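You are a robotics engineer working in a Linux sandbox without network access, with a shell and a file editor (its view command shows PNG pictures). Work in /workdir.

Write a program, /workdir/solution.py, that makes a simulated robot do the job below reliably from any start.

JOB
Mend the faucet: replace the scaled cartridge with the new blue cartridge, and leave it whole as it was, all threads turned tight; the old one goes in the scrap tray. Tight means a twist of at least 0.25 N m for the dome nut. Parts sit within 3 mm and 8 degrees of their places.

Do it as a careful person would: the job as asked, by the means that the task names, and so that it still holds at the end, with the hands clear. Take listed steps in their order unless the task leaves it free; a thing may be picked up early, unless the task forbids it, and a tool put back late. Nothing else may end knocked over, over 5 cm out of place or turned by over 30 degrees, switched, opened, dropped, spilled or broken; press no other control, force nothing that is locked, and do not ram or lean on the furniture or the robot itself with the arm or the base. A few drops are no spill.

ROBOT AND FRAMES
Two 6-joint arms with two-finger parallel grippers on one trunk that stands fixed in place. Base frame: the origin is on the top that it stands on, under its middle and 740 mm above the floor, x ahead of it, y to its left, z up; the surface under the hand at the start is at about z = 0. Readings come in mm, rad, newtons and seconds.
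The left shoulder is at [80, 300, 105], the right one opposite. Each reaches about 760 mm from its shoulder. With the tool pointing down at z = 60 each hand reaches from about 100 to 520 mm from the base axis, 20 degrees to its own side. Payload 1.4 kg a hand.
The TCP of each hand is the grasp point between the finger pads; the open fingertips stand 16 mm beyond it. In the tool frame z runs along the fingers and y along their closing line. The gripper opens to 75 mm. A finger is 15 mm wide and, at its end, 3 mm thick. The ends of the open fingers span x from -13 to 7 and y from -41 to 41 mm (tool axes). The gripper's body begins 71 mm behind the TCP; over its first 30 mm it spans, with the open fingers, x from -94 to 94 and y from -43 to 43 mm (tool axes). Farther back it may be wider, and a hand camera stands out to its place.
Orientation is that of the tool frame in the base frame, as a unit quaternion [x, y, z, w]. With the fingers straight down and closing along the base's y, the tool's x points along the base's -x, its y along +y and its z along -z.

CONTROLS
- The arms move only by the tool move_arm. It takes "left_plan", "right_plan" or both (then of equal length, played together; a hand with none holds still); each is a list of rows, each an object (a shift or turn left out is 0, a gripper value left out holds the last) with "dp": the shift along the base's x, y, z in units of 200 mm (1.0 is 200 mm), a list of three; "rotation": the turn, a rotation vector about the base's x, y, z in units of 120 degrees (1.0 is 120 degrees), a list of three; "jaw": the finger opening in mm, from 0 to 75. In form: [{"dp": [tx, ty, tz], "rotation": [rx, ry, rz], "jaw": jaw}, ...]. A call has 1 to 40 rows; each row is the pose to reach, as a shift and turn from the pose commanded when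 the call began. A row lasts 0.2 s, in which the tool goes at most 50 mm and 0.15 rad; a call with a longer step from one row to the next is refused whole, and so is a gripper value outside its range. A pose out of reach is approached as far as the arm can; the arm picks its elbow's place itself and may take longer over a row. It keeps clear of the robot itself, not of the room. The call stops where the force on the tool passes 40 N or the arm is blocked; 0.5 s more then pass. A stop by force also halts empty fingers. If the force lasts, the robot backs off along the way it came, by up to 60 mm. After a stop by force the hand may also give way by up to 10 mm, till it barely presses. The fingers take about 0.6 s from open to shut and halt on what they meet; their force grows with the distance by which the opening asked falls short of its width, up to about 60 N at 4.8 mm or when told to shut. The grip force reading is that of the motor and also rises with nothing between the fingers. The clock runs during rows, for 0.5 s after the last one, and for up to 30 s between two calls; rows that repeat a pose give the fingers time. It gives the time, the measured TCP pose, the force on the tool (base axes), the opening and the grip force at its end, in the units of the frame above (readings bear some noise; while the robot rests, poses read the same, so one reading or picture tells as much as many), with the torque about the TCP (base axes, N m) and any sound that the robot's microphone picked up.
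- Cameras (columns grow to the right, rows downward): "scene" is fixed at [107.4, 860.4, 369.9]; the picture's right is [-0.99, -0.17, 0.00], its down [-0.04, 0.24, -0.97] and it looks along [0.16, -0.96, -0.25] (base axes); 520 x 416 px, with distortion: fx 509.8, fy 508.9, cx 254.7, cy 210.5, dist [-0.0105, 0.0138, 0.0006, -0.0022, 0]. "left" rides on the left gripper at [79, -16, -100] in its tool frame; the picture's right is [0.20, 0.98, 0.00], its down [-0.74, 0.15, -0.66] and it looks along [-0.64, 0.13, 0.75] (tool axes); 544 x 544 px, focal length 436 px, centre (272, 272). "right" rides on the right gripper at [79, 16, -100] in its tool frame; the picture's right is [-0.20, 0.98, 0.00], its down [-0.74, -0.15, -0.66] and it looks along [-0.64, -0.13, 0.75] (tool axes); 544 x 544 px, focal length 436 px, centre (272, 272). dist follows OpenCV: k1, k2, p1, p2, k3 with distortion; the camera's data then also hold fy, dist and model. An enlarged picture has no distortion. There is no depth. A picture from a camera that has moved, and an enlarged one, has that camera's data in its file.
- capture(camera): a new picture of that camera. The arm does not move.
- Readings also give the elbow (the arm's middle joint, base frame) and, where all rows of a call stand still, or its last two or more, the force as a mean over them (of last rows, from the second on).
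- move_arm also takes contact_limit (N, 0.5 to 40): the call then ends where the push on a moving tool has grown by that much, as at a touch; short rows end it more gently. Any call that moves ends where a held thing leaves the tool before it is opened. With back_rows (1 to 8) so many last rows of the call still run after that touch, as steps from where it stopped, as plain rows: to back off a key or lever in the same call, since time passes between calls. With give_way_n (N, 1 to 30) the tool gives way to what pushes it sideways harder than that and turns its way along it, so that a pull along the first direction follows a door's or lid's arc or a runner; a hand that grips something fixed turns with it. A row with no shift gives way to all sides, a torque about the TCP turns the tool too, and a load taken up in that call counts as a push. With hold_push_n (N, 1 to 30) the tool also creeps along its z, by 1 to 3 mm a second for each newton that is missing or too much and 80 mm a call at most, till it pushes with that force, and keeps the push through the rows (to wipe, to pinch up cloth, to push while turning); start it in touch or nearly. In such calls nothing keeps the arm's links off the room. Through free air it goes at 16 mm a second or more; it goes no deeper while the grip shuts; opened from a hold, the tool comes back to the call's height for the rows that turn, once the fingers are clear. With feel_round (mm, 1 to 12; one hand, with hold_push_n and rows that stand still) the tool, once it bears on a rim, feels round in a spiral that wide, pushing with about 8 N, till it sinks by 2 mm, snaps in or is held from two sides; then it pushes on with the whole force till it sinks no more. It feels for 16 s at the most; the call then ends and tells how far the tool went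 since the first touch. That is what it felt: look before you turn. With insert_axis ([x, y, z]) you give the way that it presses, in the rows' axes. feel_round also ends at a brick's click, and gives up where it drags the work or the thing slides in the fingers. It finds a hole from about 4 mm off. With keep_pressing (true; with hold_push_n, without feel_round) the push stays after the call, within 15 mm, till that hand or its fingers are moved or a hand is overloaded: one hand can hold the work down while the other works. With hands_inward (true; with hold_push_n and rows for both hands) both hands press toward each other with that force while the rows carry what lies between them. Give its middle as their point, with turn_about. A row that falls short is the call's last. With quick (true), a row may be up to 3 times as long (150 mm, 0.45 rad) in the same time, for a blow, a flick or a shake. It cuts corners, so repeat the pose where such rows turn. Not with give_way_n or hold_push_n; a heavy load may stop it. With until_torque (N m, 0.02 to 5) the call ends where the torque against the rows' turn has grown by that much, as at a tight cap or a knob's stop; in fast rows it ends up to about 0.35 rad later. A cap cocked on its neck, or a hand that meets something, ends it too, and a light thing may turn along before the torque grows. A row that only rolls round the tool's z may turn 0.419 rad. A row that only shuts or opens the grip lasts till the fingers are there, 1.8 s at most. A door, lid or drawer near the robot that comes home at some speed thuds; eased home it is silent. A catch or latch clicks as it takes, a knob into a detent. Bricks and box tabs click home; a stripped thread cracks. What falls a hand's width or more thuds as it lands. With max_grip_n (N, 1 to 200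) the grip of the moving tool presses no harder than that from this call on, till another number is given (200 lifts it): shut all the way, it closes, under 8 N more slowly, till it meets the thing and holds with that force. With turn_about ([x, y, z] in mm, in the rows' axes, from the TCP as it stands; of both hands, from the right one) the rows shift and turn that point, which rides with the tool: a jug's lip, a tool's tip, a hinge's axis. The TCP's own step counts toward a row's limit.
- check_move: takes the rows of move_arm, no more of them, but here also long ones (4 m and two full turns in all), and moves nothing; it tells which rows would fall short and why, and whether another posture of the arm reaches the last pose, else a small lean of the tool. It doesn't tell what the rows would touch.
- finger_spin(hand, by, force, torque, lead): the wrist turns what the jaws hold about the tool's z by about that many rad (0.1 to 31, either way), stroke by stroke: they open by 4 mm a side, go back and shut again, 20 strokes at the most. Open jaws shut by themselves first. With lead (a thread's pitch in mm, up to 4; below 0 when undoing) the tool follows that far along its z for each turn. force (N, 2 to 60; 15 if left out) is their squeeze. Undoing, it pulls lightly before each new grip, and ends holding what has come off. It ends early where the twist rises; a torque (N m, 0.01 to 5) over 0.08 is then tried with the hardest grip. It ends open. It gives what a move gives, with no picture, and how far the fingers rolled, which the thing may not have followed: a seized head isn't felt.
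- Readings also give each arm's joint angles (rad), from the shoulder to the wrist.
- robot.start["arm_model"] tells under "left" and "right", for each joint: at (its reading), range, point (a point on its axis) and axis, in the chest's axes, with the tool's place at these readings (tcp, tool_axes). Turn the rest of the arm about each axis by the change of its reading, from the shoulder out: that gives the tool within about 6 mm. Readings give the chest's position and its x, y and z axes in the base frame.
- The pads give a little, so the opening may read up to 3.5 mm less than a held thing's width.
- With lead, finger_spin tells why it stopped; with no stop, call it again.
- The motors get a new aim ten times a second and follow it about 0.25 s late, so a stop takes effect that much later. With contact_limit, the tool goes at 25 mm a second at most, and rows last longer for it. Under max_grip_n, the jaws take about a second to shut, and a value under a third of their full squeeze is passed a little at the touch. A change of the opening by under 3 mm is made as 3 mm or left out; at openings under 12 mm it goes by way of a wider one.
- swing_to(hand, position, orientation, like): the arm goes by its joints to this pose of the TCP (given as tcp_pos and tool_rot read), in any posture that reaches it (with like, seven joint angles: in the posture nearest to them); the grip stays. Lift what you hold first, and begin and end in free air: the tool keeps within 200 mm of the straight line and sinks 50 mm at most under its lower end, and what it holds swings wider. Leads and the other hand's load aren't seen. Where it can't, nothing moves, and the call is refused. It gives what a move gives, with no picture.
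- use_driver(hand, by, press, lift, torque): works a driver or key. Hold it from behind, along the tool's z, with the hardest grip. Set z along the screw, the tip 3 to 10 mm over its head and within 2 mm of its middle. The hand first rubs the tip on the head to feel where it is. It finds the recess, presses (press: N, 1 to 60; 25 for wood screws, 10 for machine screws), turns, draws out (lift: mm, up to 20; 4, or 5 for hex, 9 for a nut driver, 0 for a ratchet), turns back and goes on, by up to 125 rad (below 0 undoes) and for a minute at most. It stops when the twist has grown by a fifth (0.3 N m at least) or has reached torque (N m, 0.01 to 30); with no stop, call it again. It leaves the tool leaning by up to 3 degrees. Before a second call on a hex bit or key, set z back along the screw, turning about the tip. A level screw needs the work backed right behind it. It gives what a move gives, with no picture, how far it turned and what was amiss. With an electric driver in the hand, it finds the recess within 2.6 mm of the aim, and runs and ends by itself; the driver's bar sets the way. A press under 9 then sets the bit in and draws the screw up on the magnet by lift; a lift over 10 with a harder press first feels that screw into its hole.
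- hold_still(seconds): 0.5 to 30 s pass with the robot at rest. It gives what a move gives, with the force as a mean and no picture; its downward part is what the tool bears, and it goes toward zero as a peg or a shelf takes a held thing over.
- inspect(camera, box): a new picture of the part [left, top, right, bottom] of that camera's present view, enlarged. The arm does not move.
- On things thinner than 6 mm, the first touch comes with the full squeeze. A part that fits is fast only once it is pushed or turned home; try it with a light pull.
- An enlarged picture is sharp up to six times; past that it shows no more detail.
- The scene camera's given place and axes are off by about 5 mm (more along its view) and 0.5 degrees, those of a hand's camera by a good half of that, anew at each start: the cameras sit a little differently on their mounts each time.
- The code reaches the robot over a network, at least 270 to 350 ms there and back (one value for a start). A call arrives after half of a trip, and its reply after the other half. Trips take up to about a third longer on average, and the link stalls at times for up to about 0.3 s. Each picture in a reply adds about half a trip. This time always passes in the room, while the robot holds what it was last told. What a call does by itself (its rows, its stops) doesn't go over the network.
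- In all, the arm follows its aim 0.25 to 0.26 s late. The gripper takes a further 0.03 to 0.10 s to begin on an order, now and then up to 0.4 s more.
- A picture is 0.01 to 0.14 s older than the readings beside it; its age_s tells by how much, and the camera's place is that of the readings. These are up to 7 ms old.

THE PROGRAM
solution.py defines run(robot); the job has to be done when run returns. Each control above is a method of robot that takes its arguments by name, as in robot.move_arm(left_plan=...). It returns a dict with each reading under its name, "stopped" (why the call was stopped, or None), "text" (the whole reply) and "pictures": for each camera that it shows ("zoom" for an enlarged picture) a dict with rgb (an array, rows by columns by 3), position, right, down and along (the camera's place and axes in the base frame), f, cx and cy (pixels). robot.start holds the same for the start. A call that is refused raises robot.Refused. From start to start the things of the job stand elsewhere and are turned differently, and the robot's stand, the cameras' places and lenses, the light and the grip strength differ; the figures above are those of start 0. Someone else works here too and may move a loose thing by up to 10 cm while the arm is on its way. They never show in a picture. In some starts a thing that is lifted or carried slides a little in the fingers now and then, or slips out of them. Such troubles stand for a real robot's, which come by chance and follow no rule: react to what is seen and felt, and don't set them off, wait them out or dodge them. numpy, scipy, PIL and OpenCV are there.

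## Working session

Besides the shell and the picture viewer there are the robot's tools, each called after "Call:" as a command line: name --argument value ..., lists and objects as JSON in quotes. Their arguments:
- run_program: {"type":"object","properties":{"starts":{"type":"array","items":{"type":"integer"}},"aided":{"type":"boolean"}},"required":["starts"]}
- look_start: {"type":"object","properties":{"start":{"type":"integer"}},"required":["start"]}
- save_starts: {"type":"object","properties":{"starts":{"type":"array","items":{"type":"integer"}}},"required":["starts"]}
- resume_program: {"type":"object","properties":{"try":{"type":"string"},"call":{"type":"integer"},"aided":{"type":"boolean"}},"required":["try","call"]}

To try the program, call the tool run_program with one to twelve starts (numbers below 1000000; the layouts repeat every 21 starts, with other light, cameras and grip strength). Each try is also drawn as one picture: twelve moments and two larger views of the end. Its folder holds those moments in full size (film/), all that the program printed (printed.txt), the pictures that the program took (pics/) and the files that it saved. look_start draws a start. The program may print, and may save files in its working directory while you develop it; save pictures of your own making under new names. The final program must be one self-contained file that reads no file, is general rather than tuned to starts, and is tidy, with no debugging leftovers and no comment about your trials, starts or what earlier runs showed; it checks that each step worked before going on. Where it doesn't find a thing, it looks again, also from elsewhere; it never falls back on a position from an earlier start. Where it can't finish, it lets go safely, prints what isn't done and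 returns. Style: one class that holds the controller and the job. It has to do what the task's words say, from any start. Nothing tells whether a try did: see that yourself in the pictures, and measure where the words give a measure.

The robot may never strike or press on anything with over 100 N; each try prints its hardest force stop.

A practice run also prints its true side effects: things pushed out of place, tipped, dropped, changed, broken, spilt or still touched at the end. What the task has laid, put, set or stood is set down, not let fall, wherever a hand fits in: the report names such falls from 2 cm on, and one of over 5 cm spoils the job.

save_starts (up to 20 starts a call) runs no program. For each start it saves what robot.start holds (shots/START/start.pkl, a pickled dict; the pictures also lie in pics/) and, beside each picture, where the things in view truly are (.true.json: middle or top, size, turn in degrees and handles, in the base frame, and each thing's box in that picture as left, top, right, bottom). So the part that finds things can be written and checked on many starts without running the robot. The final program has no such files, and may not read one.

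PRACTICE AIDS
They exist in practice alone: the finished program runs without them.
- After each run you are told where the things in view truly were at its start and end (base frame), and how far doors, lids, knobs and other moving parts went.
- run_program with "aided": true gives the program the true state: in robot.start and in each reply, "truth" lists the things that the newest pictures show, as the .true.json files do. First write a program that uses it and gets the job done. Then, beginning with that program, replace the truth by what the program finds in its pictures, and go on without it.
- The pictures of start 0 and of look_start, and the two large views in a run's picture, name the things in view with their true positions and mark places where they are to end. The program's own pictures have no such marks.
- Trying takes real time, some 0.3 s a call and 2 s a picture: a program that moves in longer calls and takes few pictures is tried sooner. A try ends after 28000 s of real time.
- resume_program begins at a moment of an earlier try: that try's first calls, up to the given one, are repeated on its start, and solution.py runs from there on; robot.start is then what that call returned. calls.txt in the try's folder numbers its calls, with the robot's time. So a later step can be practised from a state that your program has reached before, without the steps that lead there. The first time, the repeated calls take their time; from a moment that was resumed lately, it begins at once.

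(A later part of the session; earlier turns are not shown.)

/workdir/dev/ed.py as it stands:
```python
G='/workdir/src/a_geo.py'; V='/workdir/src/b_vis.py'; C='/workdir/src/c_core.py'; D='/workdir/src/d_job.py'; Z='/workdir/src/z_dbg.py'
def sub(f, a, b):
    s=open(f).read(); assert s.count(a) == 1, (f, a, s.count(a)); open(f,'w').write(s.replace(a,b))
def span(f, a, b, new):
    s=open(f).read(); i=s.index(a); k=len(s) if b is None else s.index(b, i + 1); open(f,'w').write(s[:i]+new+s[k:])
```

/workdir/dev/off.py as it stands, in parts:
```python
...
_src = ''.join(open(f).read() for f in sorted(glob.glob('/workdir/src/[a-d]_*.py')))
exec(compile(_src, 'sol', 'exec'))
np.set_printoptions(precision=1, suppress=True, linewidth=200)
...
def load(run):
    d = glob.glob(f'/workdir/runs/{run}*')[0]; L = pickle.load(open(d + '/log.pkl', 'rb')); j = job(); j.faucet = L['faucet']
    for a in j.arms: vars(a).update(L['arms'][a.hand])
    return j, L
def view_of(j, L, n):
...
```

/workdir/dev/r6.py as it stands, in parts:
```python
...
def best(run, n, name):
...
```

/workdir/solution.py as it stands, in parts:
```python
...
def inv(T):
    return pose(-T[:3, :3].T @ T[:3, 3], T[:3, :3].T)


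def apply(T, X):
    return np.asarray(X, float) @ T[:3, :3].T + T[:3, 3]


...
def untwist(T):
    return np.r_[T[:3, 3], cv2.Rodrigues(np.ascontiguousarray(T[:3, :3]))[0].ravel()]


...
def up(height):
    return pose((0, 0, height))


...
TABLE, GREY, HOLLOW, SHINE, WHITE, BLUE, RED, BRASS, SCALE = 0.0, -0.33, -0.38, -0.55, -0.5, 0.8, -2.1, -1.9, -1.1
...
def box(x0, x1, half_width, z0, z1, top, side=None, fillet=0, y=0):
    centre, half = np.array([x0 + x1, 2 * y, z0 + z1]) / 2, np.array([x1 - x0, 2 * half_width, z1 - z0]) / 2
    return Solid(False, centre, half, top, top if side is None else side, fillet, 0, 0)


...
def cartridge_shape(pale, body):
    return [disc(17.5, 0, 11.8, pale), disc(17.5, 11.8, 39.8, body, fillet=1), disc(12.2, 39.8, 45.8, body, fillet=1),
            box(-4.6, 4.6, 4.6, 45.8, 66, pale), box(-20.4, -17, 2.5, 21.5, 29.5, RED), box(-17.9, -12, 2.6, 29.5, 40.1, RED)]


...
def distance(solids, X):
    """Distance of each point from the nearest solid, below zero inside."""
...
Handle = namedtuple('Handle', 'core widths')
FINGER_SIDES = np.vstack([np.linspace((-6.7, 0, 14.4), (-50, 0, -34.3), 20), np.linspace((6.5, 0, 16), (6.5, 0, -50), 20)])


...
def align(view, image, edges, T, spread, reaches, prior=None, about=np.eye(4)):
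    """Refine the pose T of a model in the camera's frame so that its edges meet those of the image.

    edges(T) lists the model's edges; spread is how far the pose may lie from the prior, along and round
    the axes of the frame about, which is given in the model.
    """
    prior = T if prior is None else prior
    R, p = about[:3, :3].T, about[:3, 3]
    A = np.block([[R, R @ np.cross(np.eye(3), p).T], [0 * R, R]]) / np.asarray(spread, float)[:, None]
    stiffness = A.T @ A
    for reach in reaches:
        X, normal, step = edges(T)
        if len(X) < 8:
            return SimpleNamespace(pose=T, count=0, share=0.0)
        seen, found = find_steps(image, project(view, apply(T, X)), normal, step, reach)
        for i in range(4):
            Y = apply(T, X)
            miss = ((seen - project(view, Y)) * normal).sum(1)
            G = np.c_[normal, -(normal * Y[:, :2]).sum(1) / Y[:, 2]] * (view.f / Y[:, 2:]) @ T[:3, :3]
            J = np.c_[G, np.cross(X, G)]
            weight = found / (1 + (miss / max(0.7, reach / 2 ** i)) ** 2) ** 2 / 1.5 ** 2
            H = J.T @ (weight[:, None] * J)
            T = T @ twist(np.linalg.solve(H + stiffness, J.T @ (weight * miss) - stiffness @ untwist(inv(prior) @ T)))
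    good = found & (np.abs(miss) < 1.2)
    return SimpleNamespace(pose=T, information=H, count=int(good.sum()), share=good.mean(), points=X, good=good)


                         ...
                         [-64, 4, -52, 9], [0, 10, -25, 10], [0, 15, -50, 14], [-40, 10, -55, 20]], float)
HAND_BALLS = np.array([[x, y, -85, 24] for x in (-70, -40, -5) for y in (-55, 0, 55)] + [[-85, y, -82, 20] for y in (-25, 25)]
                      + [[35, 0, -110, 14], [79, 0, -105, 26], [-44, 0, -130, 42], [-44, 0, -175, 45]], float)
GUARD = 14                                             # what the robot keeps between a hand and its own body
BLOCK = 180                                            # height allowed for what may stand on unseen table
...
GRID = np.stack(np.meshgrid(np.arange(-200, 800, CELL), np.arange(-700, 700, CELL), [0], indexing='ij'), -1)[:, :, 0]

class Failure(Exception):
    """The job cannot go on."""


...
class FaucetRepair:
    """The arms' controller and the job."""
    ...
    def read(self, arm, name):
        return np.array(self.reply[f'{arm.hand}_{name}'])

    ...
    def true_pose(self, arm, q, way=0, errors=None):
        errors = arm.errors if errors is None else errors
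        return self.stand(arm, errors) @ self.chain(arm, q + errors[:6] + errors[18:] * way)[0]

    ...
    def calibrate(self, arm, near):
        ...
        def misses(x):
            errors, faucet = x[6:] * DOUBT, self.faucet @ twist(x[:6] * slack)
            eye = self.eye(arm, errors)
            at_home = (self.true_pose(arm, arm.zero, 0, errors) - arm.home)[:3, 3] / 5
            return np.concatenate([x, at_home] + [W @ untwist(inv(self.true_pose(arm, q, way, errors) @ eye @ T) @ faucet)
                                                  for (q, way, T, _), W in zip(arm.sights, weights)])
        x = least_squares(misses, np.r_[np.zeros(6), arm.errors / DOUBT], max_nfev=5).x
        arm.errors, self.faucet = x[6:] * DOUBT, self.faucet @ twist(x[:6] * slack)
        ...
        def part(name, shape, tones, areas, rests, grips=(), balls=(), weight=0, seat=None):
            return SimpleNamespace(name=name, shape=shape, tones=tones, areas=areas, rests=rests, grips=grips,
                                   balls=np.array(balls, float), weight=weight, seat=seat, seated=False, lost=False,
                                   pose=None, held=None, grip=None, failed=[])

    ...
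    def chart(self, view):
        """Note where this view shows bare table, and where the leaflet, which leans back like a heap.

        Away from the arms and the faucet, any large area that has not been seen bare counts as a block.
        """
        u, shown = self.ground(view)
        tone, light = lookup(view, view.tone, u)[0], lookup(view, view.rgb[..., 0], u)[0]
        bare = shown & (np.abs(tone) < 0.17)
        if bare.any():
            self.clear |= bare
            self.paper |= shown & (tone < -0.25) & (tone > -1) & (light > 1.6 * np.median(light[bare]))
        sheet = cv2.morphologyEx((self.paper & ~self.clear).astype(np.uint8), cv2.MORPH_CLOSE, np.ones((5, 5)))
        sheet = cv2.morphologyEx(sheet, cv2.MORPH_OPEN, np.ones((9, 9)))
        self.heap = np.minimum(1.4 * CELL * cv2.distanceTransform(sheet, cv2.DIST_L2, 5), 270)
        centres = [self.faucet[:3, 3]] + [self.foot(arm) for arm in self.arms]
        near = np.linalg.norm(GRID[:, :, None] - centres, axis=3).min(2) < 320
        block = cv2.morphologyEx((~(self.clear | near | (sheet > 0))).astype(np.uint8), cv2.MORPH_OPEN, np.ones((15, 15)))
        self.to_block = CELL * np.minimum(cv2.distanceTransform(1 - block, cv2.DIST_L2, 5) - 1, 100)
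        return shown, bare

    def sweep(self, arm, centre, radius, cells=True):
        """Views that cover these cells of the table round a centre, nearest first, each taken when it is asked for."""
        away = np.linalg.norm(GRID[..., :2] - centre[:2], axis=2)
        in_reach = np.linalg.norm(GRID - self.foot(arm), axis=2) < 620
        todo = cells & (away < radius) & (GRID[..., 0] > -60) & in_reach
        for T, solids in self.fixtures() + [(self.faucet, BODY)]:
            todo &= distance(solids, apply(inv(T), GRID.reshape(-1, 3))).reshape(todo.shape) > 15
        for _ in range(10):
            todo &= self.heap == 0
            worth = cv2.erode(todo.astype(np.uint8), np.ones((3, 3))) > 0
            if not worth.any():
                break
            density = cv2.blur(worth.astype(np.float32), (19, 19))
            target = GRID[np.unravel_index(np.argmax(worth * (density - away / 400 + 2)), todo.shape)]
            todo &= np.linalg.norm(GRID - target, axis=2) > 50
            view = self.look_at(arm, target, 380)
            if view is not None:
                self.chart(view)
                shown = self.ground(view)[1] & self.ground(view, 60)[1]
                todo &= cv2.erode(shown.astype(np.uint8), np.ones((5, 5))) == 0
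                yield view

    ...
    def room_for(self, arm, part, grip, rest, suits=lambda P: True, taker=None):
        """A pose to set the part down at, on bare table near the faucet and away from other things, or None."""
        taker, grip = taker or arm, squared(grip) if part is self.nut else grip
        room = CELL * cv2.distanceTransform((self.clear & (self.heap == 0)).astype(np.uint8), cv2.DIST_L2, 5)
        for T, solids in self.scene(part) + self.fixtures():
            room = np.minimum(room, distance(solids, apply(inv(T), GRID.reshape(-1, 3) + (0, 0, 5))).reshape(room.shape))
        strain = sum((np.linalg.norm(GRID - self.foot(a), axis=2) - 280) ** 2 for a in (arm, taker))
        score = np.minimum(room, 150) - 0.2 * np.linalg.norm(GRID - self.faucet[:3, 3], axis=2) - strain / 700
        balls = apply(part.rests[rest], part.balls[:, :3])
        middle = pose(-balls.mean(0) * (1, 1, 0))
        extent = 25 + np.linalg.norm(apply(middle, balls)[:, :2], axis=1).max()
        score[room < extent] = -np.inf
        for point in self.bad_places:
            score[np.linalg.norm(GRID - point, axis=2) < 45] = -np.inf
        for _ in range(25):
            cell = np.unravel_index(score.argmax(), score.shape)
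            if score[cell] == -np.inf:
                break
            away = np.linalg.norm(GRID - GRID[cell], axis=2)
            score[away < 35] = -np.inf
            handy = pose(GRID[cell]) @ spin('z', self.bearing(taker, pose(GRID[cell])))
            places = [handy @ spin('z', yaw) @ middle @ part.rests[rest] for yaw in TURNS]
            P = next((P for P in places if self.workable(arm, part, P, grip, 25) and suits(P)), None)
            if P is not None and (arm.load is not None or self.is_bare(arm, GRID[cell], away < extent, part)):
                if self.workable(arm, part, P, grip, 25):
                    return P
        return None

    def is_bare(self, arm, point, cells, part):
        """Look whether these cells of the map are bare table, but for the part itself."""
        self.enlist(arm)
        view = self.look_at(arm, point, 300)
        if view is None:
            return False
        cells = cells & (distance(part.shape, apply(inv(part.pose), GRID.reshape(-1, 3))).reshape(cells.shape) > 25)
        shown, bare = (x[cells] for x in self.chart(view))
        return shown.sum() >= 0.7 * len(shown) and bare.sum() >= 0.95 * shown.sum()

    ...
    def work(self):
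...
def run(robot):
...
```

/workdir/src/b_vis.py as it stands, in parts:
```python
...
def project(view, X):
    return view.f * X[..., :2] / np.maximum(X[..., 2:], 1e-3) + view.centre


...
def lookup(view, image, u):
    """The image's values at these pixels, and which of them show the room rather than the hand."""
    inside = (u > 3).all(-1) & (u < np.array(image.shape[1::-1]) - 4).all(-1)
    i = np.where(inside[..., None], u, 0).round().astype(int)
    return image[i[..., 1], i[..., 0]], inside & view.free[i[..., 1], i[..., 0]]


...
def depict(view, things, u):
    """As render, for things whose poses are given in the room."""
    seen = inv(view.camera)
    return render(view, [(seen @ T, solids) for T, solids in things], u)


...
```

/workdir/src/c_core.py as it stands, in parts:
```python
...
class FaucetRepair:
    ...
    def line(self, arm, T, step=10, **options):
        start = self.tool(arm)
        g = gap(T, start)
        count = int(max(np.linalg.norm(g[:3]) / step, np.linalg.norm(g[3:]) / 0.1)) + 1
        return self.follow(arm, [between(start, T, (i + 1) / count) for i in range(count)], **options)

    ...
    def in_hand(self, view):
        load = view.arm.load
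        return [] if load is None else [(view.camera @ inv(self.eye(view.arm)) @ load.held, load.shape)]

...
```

```bash
cd /workdir/dev && cat > e.py <<'E'
from ed import *
sub(G, '''            box(-4.6, 4.6, 4.6, 45.8, 66, pale), box(-20.4, -17, 2.5, 21.5, 29.5, RED), box(-17.9, -12, 2.6, 29.5, 40.1, RED)]''',
'''            box(-4.6, 4.6, 4.6, 45.8, 66, pale), box(-20.4, -17, 2.5, 21.5, 29.5, RED),
            box(-17.9, -12, 2.6, 29.5, 40.1, RED)]''')
sub(G, '''np.linspace((-6.7, 0, 14.4), (-50, 0, -34.3), 20), np.linspace((6.5''', '''np.linspace((-6.7, 0, 14.4), (-50, 0, -34.3), 20),
                          np.linspace((6.5''')
sub(C, '''for y in (-55, 0, 55)] + [[-85, y, -82, 20] for y in (-25, 25)]
''', '''for y in (-55, 0, 55)]
                      + [[-85, y, -82, 20] for y in (-25, 25)]
''')
sub(C, '''            return np.concatenate([x, at_home] + [W @ untwist(inv(self.true_pose(arm, q, way, errors) @ eye @ T) @ faucet)
                                                  for (q, way, T, _), W in zip(arm.sights, weights)])
''', '''            sighted = [W @ untwist(inv(self.true_pose(arm, q, way, errors) @ eye @ T) @ faucet)
                       for (q, way, T, _), W in zip(arm.sights, weights)]
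            return np.concatenate([x, at_home, *sighted])
''')
sub(D, '''        block = cv2.morphologyEx((~(self.clear | near | (sheet > 0))).astype(np.uint8), cv2.MORPH_OPEN, np.ones((15, 15)))
''', '''        unseen = ~(self.clear | near | (sheet > 0))
        block = cv2.morphologyEx(unseen.astype(np.uint8), cv2.MORPH_OPEN, np.ones((15, 15)))
''')
sub(D, '''            room = np.minimum(room, distance(solids, apply(inv(T), GRID.reshape(-1, 3) + (0, 0, 5))).reshape(room.shape))
''', '''            room = np.minimum(room, cells_from(solids, up(-5) @ T))
''')
sub(D, '''            todo &= distance(solids, apply(inv(T), GRID.reshape(-1, 3))).reshape(todo.shape) > 15
''', '''            todo &= cells_from(solids, T) > 15
''')
sub(D, '''cells & (distance(part.shape, apply(inv(part.pose), GRID.reshape(-1, 3))).reshape(cells.shape) > 25)''', '''cells & (cells_from(part.shape, part.pose) > 25)''')
sub(C, '''

class Failure(Exception):''', '''

def cells_from(solids, T):
    """Distance of each cell of the table's map from a thing at T."""
    return distance(solids, apply(inv(T), GRID.reshape(-1, 3))).reshape(GRID.shape[:2])


class Failure(Exception):''')
sub(V, "share=good.mean(), points=X, good=good)", "share=good.mean())")
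s = open('off.py').read()
s = s.replace("exec(compile(_src,", "_src = _src.replace('share=good.mean())', 'share=good.mean(), points=X, good=good)')\nexec(compile(_src,")
open('off.py', 'w').write(s)
E
python3 e.py && cd /workdir && cat > fin.sh <<'E'
#!/bin/sh
cd /workdir && (cat src/[a-d]_*.py; printf '\n\ndef run(robot):\n    FaucetRepair(robot).work()\n') > solution.py && python3 -c "import ast;ast.parse(open('solution.py').read())"
E
chmod +x fin.sh && ./fin.sh && awk 'length>120{print FNR": "length}' solution.py; python3 -m pyflakes solution.py 2>&1 | head; python3 -m pycodestyle --max-line-length=120 solution.py 2>&1 | head; grep -n "#" solution.py | grep -v "# ----" | cut -c1-160; python3 - <<'E'
import ast,re
s=open('/workdir/solution.py').read()
t=ast.parse(s)
names=[n.name for n in ast.walk(t) if isinstance(n,(ast.FunctionDef,ast.ClassDef))]+[x.id for n in t.body if isinstance(n,ast.Assign) for x in ast.walk(n.targets[0]) if isinstance(x,ast.Name)]
print([n for n in names if len(re.findall(r'\b'+n+r'\b',s))<2])
E
tail -22 solution.py; grep -n -B3 -A3 "finding the things\|- pictures\|- the robot" solution.py | cut -c1-100
```

```text
python3.13: No module named pyflakes
python3.13: No module named pycodestyle
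89:# A tone is the log of blue over red, less that of the table, and lower still for a pure red.
90:# Chrome shows its top tone where it mirrors the room, and its side tone where it mirrors the table.
112:# Every part has its origin at the foot of its axis; the spout, the lever's blade and the key face -x.
218:# A grip's use is to 'fit', to 'turn' or only to 'shift' a part; its rest is the way that the part lies for it.
220:# A place to hold a part by, with its width along each axis that the fingers may close along.
539:DRAG = np.array([7, 13, 16, 14, 15, 15]) / 1000        # rad that friction keeps a joint behind its aim
540:GIVE = np.array([12, 12, 12, 30, 50, 50]) / 1e6        # rad that a joint yields to 1 N mm
541:# Expected size of what a calibration finds: joint offsets, the base's and the camera's pose, backlash.
543:# Balls (x, y, z, radius) that cover one shut finger, and the rest of the hand.
549:GUARD = 14                                             # what the robot keeps between a hand and its own body
550:BLOCK = 180                                            # height allowed for what may stand on unseen table
553:STROKE = 92                                            # degrees that the wrist rolls to each side of its middle
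554:TIGHT = 0.75                                           # N m on the nut, the wrist's own friction included
555:# Where to try a part that misses its seat: along the camera's line of sight, where it judges worst, and across it.
['__init__']
            self.park(arm)

    def work(self):
        steps = [(self.survey, 'find the things'), (self.remove_lever, 'pull the lever off'),
                 (self.remove_nut, 'unscrew the dome nut'), (self.scrap_old, 'put the old cartridge in the scrap tray'),
                 (self.insert_new, 'put the new cartridge in'), (self.refit_nut, 'screw the dome nut on tight'),
                 (self.refit_lever, 'press the lever on'), (self.scrap_old, 'check the scrap tray')]
        try:
            while steps:
                self.persist(steps[0][0])
                del steps[0]
            print('The faucet is mended.')
        except Exception as reason:
            print(f'Stopped, because {reason}. Not done: ' + '; '.join(words for _, words in steps) + '.')
        for _ in range(3):
            with suppress(Failure):
                return self.stand_back()
        print('The hands could not be cleared away.')


def run(robot):
    FaucetRepair(robot).work()
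266-
267-
268-
269:# ---------------------------------------------------------------- pictures
270-
271-MOUNT = {'left': twist(np.array([78.8, -16.3, -100.1, -0.5991, -0.4883, 1.304])),
272-         'right': twist(np.array([78.8, 16.3, -100.1, -0.5152, -0.6332, 1.6901]))}
--
533-    return inv(max(fits, key=lambda f: f.count).pose)
534-
535-
536:# ---------------------------------------------------------------- the robot
537-
538-JOINTS = [0, 1, 3, 4, 5, 6]
539-DRAG = np.array([7, 13, 16, 14, 15, 15]) / 1000        # rad that friction keeps a joint behind 
--
1009-        if len(arm.sights) < 4:
1010-            raise Failure(f'the {arm.hand} camera does not make out the faucet')
1011-
1012:    # ------------------------------------------------------------ finding the things
1013-
1014-    def make_parts(self):
1015-        def part(name, shape, tones, areas, rests, grips=(), balls=(), weight=0, seat=None):
```

```bash
cd /workdir && python3 - <<'E'
s=open('src/a_geo.py').read().rstrip('\n')+'\n\n'
open('src/a_geo.py','w').write(s)
E
head -c 200 src/b_vis.py | head -3 | cat -A | cut -c1-40; ./fin.sh; python3 - <<'E'
import re
s=open('/workdir/solution.py').read()
print([s[:m.start()].count('\n') for m in re.finditer(r'\n\n\n\n',s)], len(re.findall(r' +\n',s)), 'open(' in s, 'truth' in s)
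E
cp solution.py dev/final_v1.py
```

```text
$
# --------------------------------------
$
[] 0 False False
```

Call:
run_program --starts '[83,84,85,86,87,88,89,90,91,92,93,94]' --aided false

```text
start 83: the program ran to its end; ended at 773 s after 323 calls; force stops 0; side effects: none; picture: runs/057_start83/film.png
truly, at the start (base frame, mm): blue cartridge middle [206.0, 231.0, 33.0], turned 101.0 degrees; dome nut middle [315.0, 100.0, 108.0], turned -90.0 degrees; lever handle middle [282.0, 100.0, 138.0], turned -90.0 degrees; scrap top [218.0, -158.0, 4.0], turned -70.0 degrees; scrap tray middle [218.0, -158.0, 15.0], turned -70.0 degrees; leaflet middle [519.0, 39.0, 133.0], turned -93.0 degrees; pen pot middle [710.0, -450.0, 49.0], turned -90.0 degrees; tool box middle [700.0, 590.0, 62.0], turned -90.0 degrees
truly, at the end (base frame, mm): dome nut middle [315.0, 100.0, 108.0], turned -106.0 degrees; lever handle middle [282.0, 100.0, 138.0], turned -90.0 degrees; scaled cartridge middle [221.0, -156.0, 37.0], turned -162.0 degrees; scrap top [218.0, -158.0, 4.0], turned -70.0 degrees; scrap tray middle [218.0, -158.0, 15.0], turned -70.0 degrees
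truly, parts that move: tool box lid turns from 0 (shut) to 105 (open) degrees: -0 at the start, -0 to -0 on the way, -0 at the end
The faucet is mended.

start 84: the program ran to its end; ended at 728 s after 277 calls; force stops 0; side effects: none; picture: runs/057_start84/film.png
truly, at the start (base frame, mm): blue cartridge middle [234.0, 294.0, 33.0], turned -89.0 degrees; dome nut middle [315.0, 100.0, 108.0], turned -90.0 degrees; lever handle middle [282.0, 100.0, 138.0], turned -90.0 degrees; scrap top [338.0, -122.0, 4.0], turned -71.0 degrees; scrap tray middle [338.0, -122.0, 15.0], turned -71.0 degrees; leaflet middle [594.0, 56.0, 133.0], turned -101.0 degrees; pen pot middle [710.0, -450.0, 49.0], turned -90.0 degrees; tool box lid middle [699.0, 590.0, 167.0], turned to -0.0 degrees (shut 0.0, open 105.0); tool box middle [700.0, 590.0, 62.0], turned -90.0 degrees
truly, at the end (base frame, mm): dome nut middle [315.0, 100.0, 108.0], turned -144.0 degrees; lever handle middle [282.0, 100.0, 138.0], turned -90.0 degrees; scaled cartridge middle [342.0, -124.0, 37.0], turned -148.0 degrees; scrap top [338.0, -122.0, 4.0], turned -71.0 degrees
truly, parts that move: tool box lid turns from 0 (shut) to 105 (open) degrees: -0 at the start, -0 to -0 on the way, -0 at the end
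The faucet is mended.

start 85: the program ran to its end; ended at 795 s after 294 calls; force stops 0; side effects: none; picture: runs/057_start85/film.png
truly, at the start (base frame, mm): blue cartridge middle [240.0, 328.0, 33.0], turned 4.0 degrees; dome nut middle [315.0, 150.0, 108.0], turned -90.0 degrees; lever handle middle [282.0, 150.0, 138.0], turned -90.0 degrees; scrap tray middle [297.0, -172.0, 15.0], turned -91.0 degrees; leaflet middle [526.0, 140.0, 133.0], turned -105.0 degrees; pen pot middle [710.0, -400.0, 49.0], turned -90.0 degrees
truly, at the end (base frame, mm): dome nut middle [315.0, 150.0, 108.0], turned -98.0 degrees; lever handle middle [282.0, 150.0, 138.0], turned -90.0 degrees; scaled cartridge middle [299.0, -179.0, 37.0], turned -163.0 degrees; scrap tray middle [298.0, -173.0, 15.0], turned -91.0 degrees
truly, parts that move: tool box lid turns from 0 (shut) to 105 (open) degrees: -0 at the start, -0 to -0 on the way, -0 at the end
The faucet is mended.

start 86: the program ran to its end; ended at 746 s after 286 calls; force stops 0; side effects: none; picture: runs/057_start86/film.png
truly, at the start (base frame, mm): dome nut middle [265.0, -50.0, 108.0], turned -90.0 degrees; lever handle middle [232.0, -50.0, 138.0], turned -90.0 degrees; scrap tray middle [345.0, -207.0, 15.0], turned -114.0 degrees; leaflet middle [573.0, -73.0, 133.0], turned -94.0 degrees; tool box lid middle [649.0, 440.0, 167.0], turned to -0.0 degrees (shut 0.0, open 105.0); tool box middle [650.0, 440.0, 62.0], turned -90.0 degrees; pen pot middle [660.0, -600.0, 49.0], turned -90.0 degrees
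truly, at the end (base frame, mm): blue cartridge middle [264.0, -50.0, 111.0], turned -94.0 degrees; dome nut middle [265.0, -50.0, 108.0], turned -98.0 degrees; lever handle middle [232.0, -50.0, 138.0], turned -90.0 degrees; scaled cartridge middle [344.0, -209.0, 37.0], turned -72.0 degrees; scrap tray middle [345.0, -207.0, 15.0], turned -114.0 degrees
truly, parts that move: tool box lid turns from 0 (shut) to 105 (open) degrees: -0 at the start, -0 to -0 on the way, -0 at the end
The faucet is mended.

start 87: the program ran to its end; ended at 857 s after 311 calls; force stops 0; side effects: none; picture: runs/057_start87/film.png
truly, at the start (base frame, mm): blue cartridge middle [443.0, 210.0, 33.0], turned 93.0 degrees; dome nut middle [315.0, 100.0, 108.0], turned -90.0 degrees; lever handle middle [282.0, 100.0, 138.0], turned -90.0 degrees; scrap top [248.0, -200.0, 4.0], turned -76.0 degrees; scrap tray middle [248.0, -200.0, 15.0], turned -76.0 degrees; leaflet middle [600.0, -29.0, 133.0], turned -85.0 degrees; pen pot middle [710.0, -450.0, 49.0], turned -90.0 degrees; tool box lid middle [699.0, 590.0, 167.0], turned to -0.0 degrees (shut 0.0, open 105.0); tool box middle [700.0, 590.0, 62.0], turned -90.0 degrees
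truly, at the end (base frame, mm): dome nut middle [315.0, 100.0, 108.0], turned -107.0 degrees; lever handle middle [282.0, 100.0, 138.0], turned -90.0 degrees; scaled cartridge middle [243.0, -200.0, 37.0], turned -156.0 degrees; scrap top [248.0, -201.0, 4.0], turned -76.0 degrees; scrap tray middle [248.0, -201.0, 15.0], turned -76.0 degrees
truly, parts that move: tool box lid turns from 0 (shut) to 105 (open) degrees: -0 at the start, -0 to -0 on the way, -0 at the end
The faucet is mended.

start 88: the program ran to its end; ended at 699 s after 280 calls; force stops 0; side effects: none; picture: runs/057_start88/film.png
truly, at the start (base frame, mm): blue cartridge middle [130.0, 23.0, 33.0], turned 11.0 degrees; dome nut middle [315.0, -100.0, 108.0], turned -90.0 degrees; lever handle middle [282.0, -100.0, 138.0], turned -90.0 degrees; scrap tray middle [200.0, -418.0, 15.0], turned -110.0 degrees; leaflet middle [572.0, -84.0, 133.0], turned -80.0 degrees; tool box lid middle [699.0, 390.0, 167.0], turned to -0.0 degrees (shut 0.0, open 105.0); tool box middle [700.0, 390.0, 62.0], turned -90.0 degrees
truly, at the end (base frame, mm): blue cartridge middle [313.0, -100.0, 111.0], turned -96.0 degrees; dome nut middle [315.0, -100.0, 108.0], turned -91.0 degrees; lever handle middle [282.0, -100.0, 138.0], turned -90.0 degrees; scaled cartridge middle [199.0, -416.0, 37.0], turned -162.0 degrees; scrap tray middle [200.0, -418.0, 15.0], turned -110.0 degrees
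truly, parts that move: tool box lid turns from 0 (shut) to 105 (open) degrees: -0 at the start, -0 to -0 on the way, -0 at the end
The faucet is mended.

start 89: the program ran to its end; ended at 855 s after 316 calls; force stops 0; side effects: none; picture: runs/057_start89/film.png
truly, at the start (base frame, mm): blue cartridge middle [33.0, 81.0, 33.0], turned -88.0 degrees; dome nut middle [215.0, 0.0, 108.0], turned -90.0 degrees; lever handle middle [182.0, 0.0, 138.0], turned -90.0 degrees; scrap tray middle [257.0, -174.0, 15.0], turned -88.0 degrees; leaflet middle [501.0, 25.0, 133.0], turned -81.0 degrees; pen pot middle [610.0, -550.0, 49.0], turned -90.0 degrees; tool box lid middle [599.0, 490.0, 167.0], turned to -0.0 degrees (shut 0.0, open 105.0); tool box middle [600.0, 490.0, 62.0], turned -90.0 degrees
truly, at the end (base frame, mm): dome nut middle [215.0, 0.0, 108.0], turned -96.0 degrees; lever handle middle [182.0, 0.0, 138.0], turned -90.0 degrees; scaled cartridge middle [254.0, -165.0, 37.0], turned 172.0 degrees; scrap top [257.0, -174.0, 4.0], turned -88.0 degrees; scrap tray middle [257.0, -174.0, 15.0], turned -88.0 degrees; tool box lid middle [599.0, 490.0, 167.0], turned to -0.0 degrees (shut 0.0, open 105.0)
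truly, parts that move: tool box lid turns from 0 (shut) to 105 (open) degrees: -0 at the start, -0 to -0 on the way, -0 at the end
The faucet is mended.

start 90: the program ran to its end; ended at 760 s after 292 calls; force stops 0; side effects: none; picture: runs/057_start90/film.png
truly, at the start (base frame, mm): blue cartridge middle [138.0, 148.0, 33.0], turned -92.0 degrees; dome nut middle [215.0, 0.0, 108.0], turned -90.0 degrees; lever handle middle [182.0, 0.0, 138.0], turned -90.0 degrees; scrap tray middle [243.0, -319.0, 15.0], turned -53.0 degrees; leaflet middle [523.0, -50.0, 133.0], turned -81.0 degrees; tool box lid middle [599.0, 490.0, 167.0], turned to -0.0 degrees (shut 0.0, open 105.0); tool box middle [600.0, 490.0, 62.0], turned -90.0 degrees; pen pot middle [610.0, -550.0, 49.0], turned -90.0 degrees
truly, at the end (base frame, mm): dome nut middle [215.0, 0.0, 108.0], turned -95.0 degrees; lever handle middle [182.0, 0.0, 138.0], turned -90.0 degrees; scrap tray middle [243.0, -319.0, 15.0], turned -53.0 degrees
truly, parts that move: tool box lid turns from 0 (shut) to 105 (open) degrees: -0 at the start, -0 to -0 on the way, -0 at the end
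The faucet is mended.

start 91: the program ran to its end; ended at 1033 s after 369 calls; force stops 0; side effects: none; picture: runs/057_start91/film.png
truly, at the start (base frame, mm): dome nut middle [265.0, 50.0, 108.0], turned -90.0 degrees; lever handle middle [232.0, 50.0, 138.0], turned -90.0 degrees; scrap top [313.0, -243.0, 4.0], turned -52.0 degrees; scrap tray middle [313.0, -243.0, 15.0], turned -52.0 degrees; leaflet middle [573.0, -36.0, 133.0], turned -71.0 degrees; pen pot middle [660.0, -500.0, 49.0], turned -90.0 degrees; tool box lid middle [649.0, 540.0, 167.0], turned to -0.0 degrees (shut 0.0, open 105.0); tool box middle [650.0, 540.0, 62.0], turned -90.0 degrees
truly, at the end (base frame, mm): dome nut middle [265.0, 50.0, 108.0], turned 70.0 degrees; lever handle middle [232.0, 50.0, 138.0], turned -90.0 degrees; scaled cartridge middle [315.0, -244.0, 37.0], turned -151.0 degrees; scrap top [313.0, -243.0, 4.0], turned -52.0 degrees; scrap tray middle [313.0, -243.0, 15.0], turned -52.0 degrees
truly, parts that move: tool box lid turns from 0 (shut) to 105 (open) degrees: -0 at the start, -0 to -0 on the way, -0 at the end
The faucet is mended.

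start 92: the program ran to its end; ended at 770 s after 297 calls; force stops 0; side effects: none; picture: runs/057_start92/film.png
truly, at the start (base frame, mm): blue cartridge middle [287.0, 241.0, 33.0], turned -37.0 degrees; dome nut middle [315.0, 100.0, 108.0], turned -90.0 degrees; lever handle middle [282.0, 100.0, 138.0], turned -90.0 degrees; scrap tray middle [233.0, -204.0, 15.0], turned -123.0 degrees; leaflet middle [604.0, -13.0, 133.0], turned -95.0 degrees; pen pot middle [710.0, -450.0, 49.0], turned -90.0 degrees; tool box middle [700.0, 590.0, 62.0], turned -90.0 degrees
truly, at the end (base frame, mm): dome nut middle [315.0, 100.0, 108.0], turned -104.0 degrees; lever handle middle [282.0, 100.0, 138.0], turned -90.0 degrees; scrap tray middle [233.0, -204.0, 15.0], turned -123.0 degrees
truly, parts that move: tool box lid turns from 0 (shut) to 105 (open) degrees: -0 at the start, -0 to -0 on the way, -0 at the end
The faucet is mended.

start 93: the program ran to its end; ended at 855 s after 312 calls; force stops 0; side effects: none; picture: runs/057_start93/film.png
truly, at the start (base frame, mm): blue cartridge middle [-2.0, 88.0, 33.0], turned -154.0 degrees; dome nut middle [215.0, -50.0, 108.0], turned -90.0 degrees; lever handle middle [182.0, -50.0, 138.0], turned -90.0 degrees; scrap top [217.0, -230.0, 4.0], turned -70.0 degrees; scrap tray middle [217.0, -230.0, 15.0], turned -70.0 degrees; leaflet middle [466.0, -174.0, 133.0], turned -89.0 degrees; tool box lid middle [599.0, 440.0, 167.0], turned to -0.0 degrees (shut 0.0, open 105.0); tool box middle [600.0, 440.0, 62.0], turned -90.0 degrees; pen pot middle [610.0, -600.0, 49.0], turned -90.0 degrees
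truly, at the end (base frame, mm): dome nut middle [215.0, -50.0, 108.0], turned -92.0 degrees; lever handle middle [182.0, -50.0, 138.0], turned -90.0 degrees; scaled cartridge middle [213.0, -231.0, 37.0], turned -96.0 degrees; scrap top [217.0, -230.0, 4.0], turned -70.0 degrees; scrap tray middle [217.0, -230.0, 15.0], turned -70.0 degrees
truly, parts that move: tool box lid turns from 0 (shut) to 105 (open) degrees: -0 at the start, -0 to -0 on the way, -0 at the end
The faucet is mended.

start 94: the program ran to its end; ended at 784 s after 301 calls; force stops 0; side effects: none; picture: runs/057_start94/film.png
truly, at the start (base frame, mm): blue cartridge middle [190.0, 56.0, 33.0], turned 179.0 degrees; dome nut middle [315.0, 100.0, 108.0], turned -90.0 degrees; lever handle middle [282.0, 100.0, 138.0], turned -90.0 degrees; scrap top [316.0, -235.0, 4.0], turned -73.0 degrees; scrap tray middle [316.0, -235.0, 15.0], turned -73.0 degrees; leaflet middle [600.0, 18.0, 133.0], turned -78.0 degrees; pen pot middle [710.0, -450.0, 49.0], turned -90.0 degrees; tool box lid middle [699.0, 590.0, 167.0], turned to -0.0 degrees (shut 0.0, open 105.0); tool box middle [700.0, 590.0, 62.0], turned -90.0 degrees
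truly, at the end (base frame, mm): dome nut middle [315.0, 100.0, 108.0], turned -104.0 degrees; lever handle middle [282.0, 100.0, 138.0], turned -90.0 degrees; scaled cartridge middle [318.0, -236.0, 37.0], turned -154.0 degrees; scrap top [316.0, -235.0, 4.0], turned -73.0 degrees; scrap tray middle [316.0, -235.0, 15.0], turned -73.0 degrees
truly, parts that move: tool box lid turns from 0 (shut) to 105 (open) degrees: -0 at the start, -0 to -0 on the way, -0 at the end
The faucet is mended.
```

```bash
cd /workdir/dev && cat > t3.py <<'E'
import glob, pickle, re
for d in sorted(glob.glob('/workdir/runs/05[2-4]_*')):
    L = pickle.load(open(d + '/log.pkl', 'rb')); V = L['views']
    b = [(v['n'], v['truth']['blue cartridge']) for v in V if 'blue cartridge' in v['fresh'] and v['parts']['new cartridge'][1]]
    n = [v['truth']['dome nut'] for v in V if 'dome nut' in v['fresh']]
    txt = open(d + '/dbg.txt').read()
    tz = re.findall(r'twist .*? tz (\S+).*?(?:true \[.*?\] yaw (\S+)|$)', txt, re.M)
    print(d[-11:], 'blue', list(dict.fromkeys(int(t.get('yaw', 999)) for _, t in b)), 'nut', n[-1].get('yaw'), n[-1]['centre'][2], ' '.join(a for a, _ in tz[-6:]))
E
python3 t3.py; ls ../runs/057_start90 ../runs/057_start90/film | tr '\n' ' '
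```

```text
052_start50 blue [-90, -91] nut -103.0 108.0 0.11 0.46 0.63 0.70 0.77
052_start51 blue [-90, -91] nut -120.0 108.0 0.28 0.27 0.42 0.61 0.70 0.79
052_start52 blue [-90, -91] nut -101.0 108.0 0.59 0.73 0.63 0.46 0.58 0.83
052_start53 blue [-90, -89] nut -96.0 108.0 0.03 0.23 0.66 0.77
052_start54 blue [-90] nut -98.0 108.0 0.64 0.58 0.27 0.49 0.74 0.83
052_start55 blue [-90, -88, -89] nut -98.0 108.0 0.03 0.26 0.62 0.76
052_start56 blue [-90] nut -113.0 108.0 0.10 0.47 0.68 0.79
052_start57 blue [-90, -91] nut -102.0 108.0 0.03 0.38 0.69 0.81
052_start58 blue [] nut -90.0 108.0 
052_start59 blue [-90] nut -92.0 108.0 0.50 0.22 0.39 0.66 0.74 0.80
052_start60 blue [-90, -91] nut -121.0 108.0 0.47 0.54 0.34 0.71 0.70 0.83
052_start61 blue [-91, -94] nut -100.0 108.0 -0.04 0.19 0.56 0.77
053_start55 blue [-90, -89] nut -98.0 108.0 0.17 0.54 0.63 0.77
053_start58 blue [-90, -88, -89] nut -95.0 108.0 -0.04 0.31 0.66 0.71 0.81
053_start62 blue [-90, -91, -92] nut -103.0 108.0 0.08 0.42 0.60 0.69 0.76
053_start63 blue [-90, -91] nut -112.0 108.0 0.05 0.19 0.53 0.78
053_start64 blue [-90, -91] nut -107.0 108.0 0.26 0.48 0.60 0.70 0.86
053_start65 blue [-90, -93] nut -93.0 108.0 0.00 0.32 0.72 0.71 0.82
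053_start66 blue [] nut -90.0 108.0 
053_start67 blue [-90] nut 178.0 108.0 0.10 0.45 0.59 0.72 0.82
053_start68 blue [-90, -91] nut -96.0 108.0 0.13 0.43 0.60 0.67 0.82
053_start69 blue [-90, -92] nut -96.0 108.0 0.10 0.40 0.65 0.73 0.84
053_start70 blue [-90] nut 64.0 108.0 0.12 0.43 0.64 0.67 0.76
053_start71 blue [-90, -91] nut -105.0 108.0 0.09 0.37 0.63 0.86
054_start66 blue [-90, -89] nut -105.0 108.0 0.08 0.51 0.68 0.74 0.82
054_start72 blue [-90, -91] nut -90.0 108.0 0.25 0.26 0.41 0.61 0.67 0.79
054_start73 blue [-90, -89] nut -10.0 108.0 0.00 0.39 0.35 0.58 0.65 0.80
054_start74 blue [-90] nut -94.0 108.0 0.56 0.29 0.33 0.62 0.74 0.88
054_start75 blue [-90] nut -100.0 108.0 0.59 0.40 0.30 0.61 0.73 0.82
054_start76 blue [-89, -92] nut -70.0 108.0 0.13 0.49 0.65 0.69 0.81
054_start77 blue [-90, -89] nut -103.0 108.0 0.02 0.40 0.68 0.77
054_start78 blue [-90, -91] nut -102.0 108.0 0.07 0.44 0.69 0.78
054_start79 blue [-90, -87, -86] nut -97.0 108.0 0.16 0.48 0.62 0.68 0.77
054_start80 blue [-90, -91] nut -94.0 108.0 0.05 0.37 0.66 0.69 0.81
054_start81 blue [-90] nut -99.0 108.0 0.26 0.54 0.71 0.77
054_start82 blue [-90, -91, -92] nut -103.0 108.0 -0.01 0.20 0.58 0.66 0.77
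../runs/057_start90: calls.txt film film.png pics printed.txt solution.py  ../runs/057_start90/film: 00_0s.png 01_30s.png 02_73s.png 03_109s.png 04_140s.png 05_174s.png 06_246s.png 07_308s.png 08_384s.png 09_483s.png 10_636s.png 11_760s.png 
```

View /workdir/runs/057_start90/film.png

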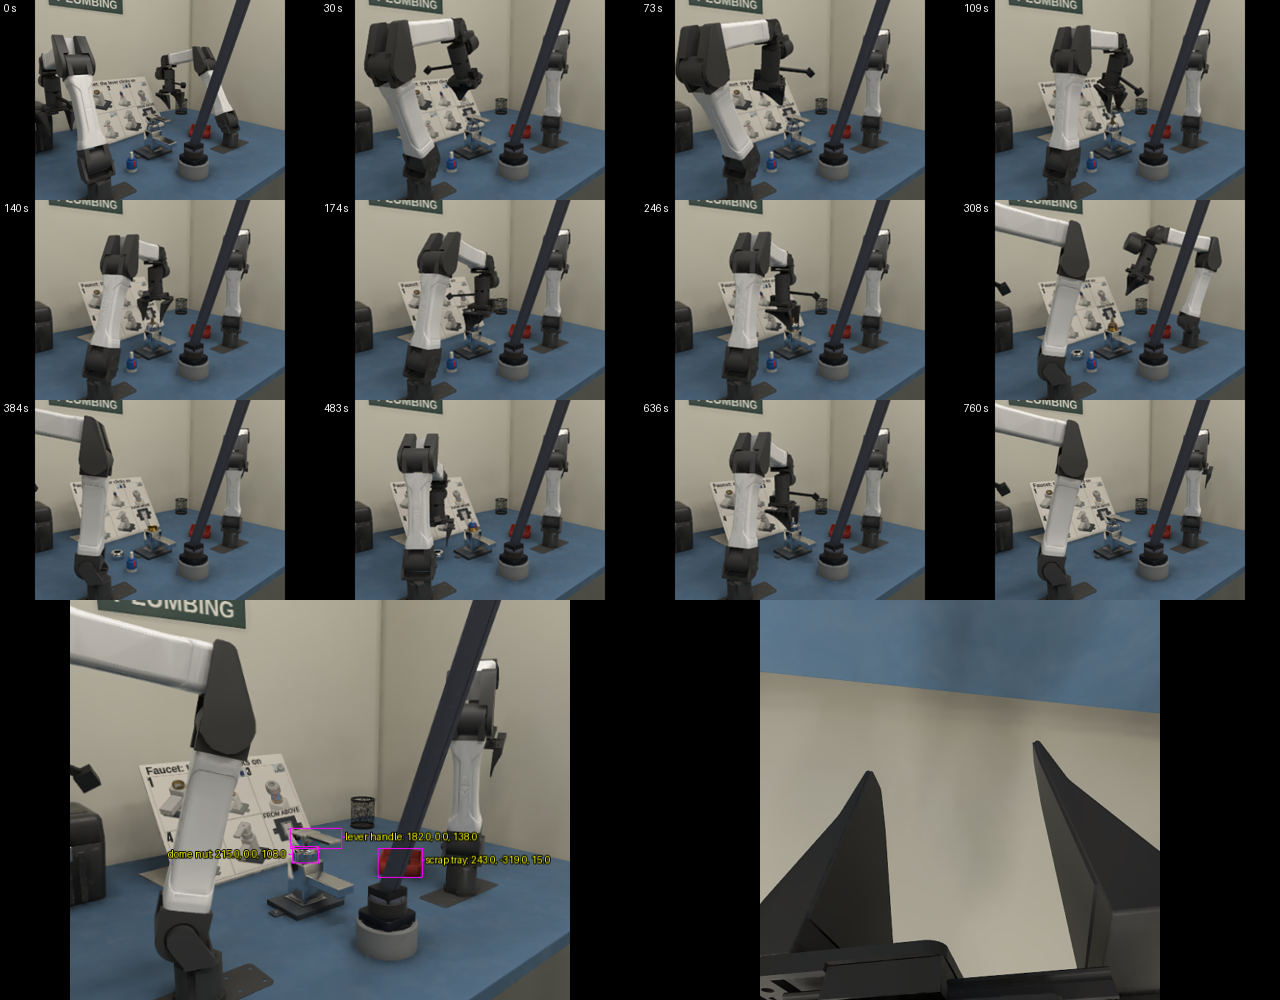

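```bash
cd /workdir/dev && cat > t4.py <<'E'
import glob, pickle, re, sys
for r in ('052_start61', '054_start79', '053_start65', '054_start82', '054_start76'):
    d = '/workdir/runs/' + r
    L = pickle.load(open(d + '/log.pkl', 'rb')); V = L['views']; txt = open(d + '/dbg.txt').read()
    print(r, re.findall(r'^> (insert_new|refit_nut|start_thread|tighten|refit_lever|enter) (\d+)', txt, re.M))
    print('   ', [(v['n'], int(v['truth']['blue cartridge']['yaw'])) for v in V if 'blue cartridge' in v['fresh'] and v['parts']['new cartridge'][1]])
E
python3 t4.py; cat > last.py <<'E'
import glob, sys, cv2, numpy as np
ims = []
for r in sys.argv[2:]:
    fs = sorted(glob.glob(glob.glob(f'/workdir/runs/{r}*')[0] + '/pics/*.png'))
    for f in fs[-int(sys.argv[1]):]:
        im = cv2.resize(cv2.imread(f), (320, 320), interpolation=cv2.INTER_AREA)
        cv2.putText(im, r[-2:] + ' ' + f.split('/')[-1][:-4], (5, 20), 0, .6, (0, 255, 255), 2); ims.append(im)
ims += [0 * ims[0]] * (-len(ims) % 4)
cv2.imwrite('/tmp/p.png', np.vstack([np.hstack(ims[i:i + 4]) for i in range(0, len(ims), 4)]))
E
python3 last.py 4 057_start90 057_start92
```

```text
052_start61 [('insert_new', '123'), ('enter', '138'), ('refit_nut', '157'), ('start_thread', '167'), ('tighten', '186'), ('refit_lever', '218'), ('enter', '236')]
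    [(157, -91), (159, -91), (161, -91), (163, -91), (166, -91), (172, -91), (177, -91), (218, -94), (221, -94), (223, -94), (225, -94), (230, -94), (236, -94), (240, -94), (256, -94), (258, -94), (260, -94), (262, -94)]
054_start79 [('insert_new', '144'), ('enter', '161'), ('refit_nut', '186'), ('start_thread', '198'), ('tighten', '217'), ('refit_lever', '250'), ('enter', '266')]
    [(184, -90), (186, -90), (188, -90), (190, -90), (192, -90), (197, -90), (203, -90), (208, -87), (250, -86), (253, -86), (255, -86), (257, -86), (260, -86), (266, -86), (270, -86), (284, -86), (286, -86), (288, -86), (290, -86)]
053_start65 [('insert_new', '164'), ('enter', '199'), ('refit_nut', '220'), ('start_thread', '232'), ('tighten', '251'), ('refit_lever', '288'), ('enter', '304')]
    [(220, -90), (222, -90), (224, -90), (226, -90), (231, -90), (237, -90), (242, -90), (288, -93), (291, -93), (293, -93), (295, -93), (298, -93), (304, -93), (308, -93), (320, -93), (322, -93), (324, -93), (326, -93)]
054_start82 [('insert_new', '125'), ('enter', '140'), ('refit_nut', '157'), ('start_thread', '169'), ('tighten', '188'), ('refit_lever', '221'), ('refit_lever', '240'), ('enter', '257')]
    [(157, -90), (159, -90), (161, -90), (163, -90), (165, -90), (168, -90), (174, -90), (179, -91), (221, -92), (224, -92), (226, -92), (228, -92), (231, -92), (238, -92), (240, -92), (242, -92), (244, -92), (246, -92), (248, -92), (251, -92), (257, -92), (261, -92), (279, -92), (281, -92), (283, -92), (285, -92), (287, -92), (289, -92)]
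054_start76 [('insert_new', '124'), ('insert_new', '135'), ('enter', '177'), ('refit_nut', '196'), ('start_thread', '212'), ('tighten', '231'), ('refit_lever', '264'), ('enter', '282')]
    [(196, -89), (198, -89), (200, -89), (202, -89), (211, -89), (217, -89), (222, -89), (264, -92), (267, -92), (269, -92), (271, -92), (276, -92), (282, -92), (286, -92), (308, -92), (310, -92), (312, -92), (314, -92)]
```

View /tmp/p.png

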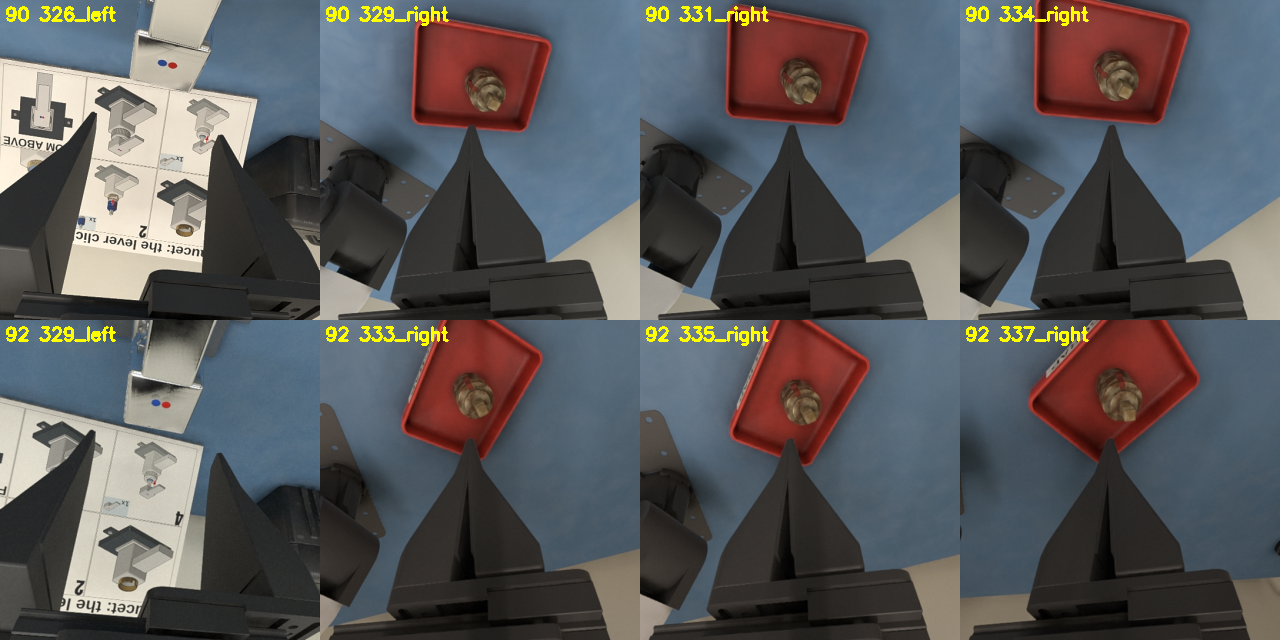

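```bash
cd /workdir/dev && cat > t5.py <<'E'
from off import *
ims = []
for run in ('054_start72', '054_start77', '054_start78', '053_start62', '052_start50', '052_start54'):
    j, L = load(run); best = None
    for r in L['views']:
        if r['faucet'] is None or r['parts']['old cartridge'][1] or r['parts']['new cartridge'][1]: continue
        v = view_of(j, L, r['n'])
        X = apply(inv(v.camera) @ j.faucet, [(-19, 0, 107), (-19, 8, 107), (-19, -8, 107), (0, 0, 107)]); u = project(v, X)
        if not lookup(v, v.tone, u)[1].all(): continue
        if v.arm.load is not None and (depict(v, j.in_hand(v), u)[0] < X[:, 2]).any(): continue
        if best is None or X[0, 2] < best[0]: best = X[0, 2], v, j.faucet
    if best is None: continue
    d, v, F = best
    g = np.stack(np.meshgrid(np.linspace(-26, 26, 416), np.linspace(26, -26, 416)), -1)
    u = project(v, apply(inv(v.camera) @ F, np.dstack([g, np.full(g.shape[:2], 106.5)]))).astype(np.float32)
    im = np.clip(cv2.remap(np.ascontiguousarray(v.rgb[..., ::-1]), u[..., 0], u[..., 1], cv2.INTER_CUBIC) * 1.5, 0, 255).astype(np.uint8)
    for y in range(-6, 7, 2): cv2.line(im, (0, 208 - 8 * y), (20, 208 - 8 * y), (0, 0, 255), 1)
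    print(run, v.rec['n'], round(d)); ims.append(im)
ims += [0 * ims[0]] * (-len(ims) % 3)
cv2.imwrite('/tmp/p.png', np.vstack([np.hstack(ims[i:i + 3]) for i in range(0, len(ims), 3)]))
E
python3 t5.py
```

```text
054_start72 183 163
054_start77 143 167
054_start78 165 165
053_start62 186 169
052_start50 168 166
052_start54 166 166
```

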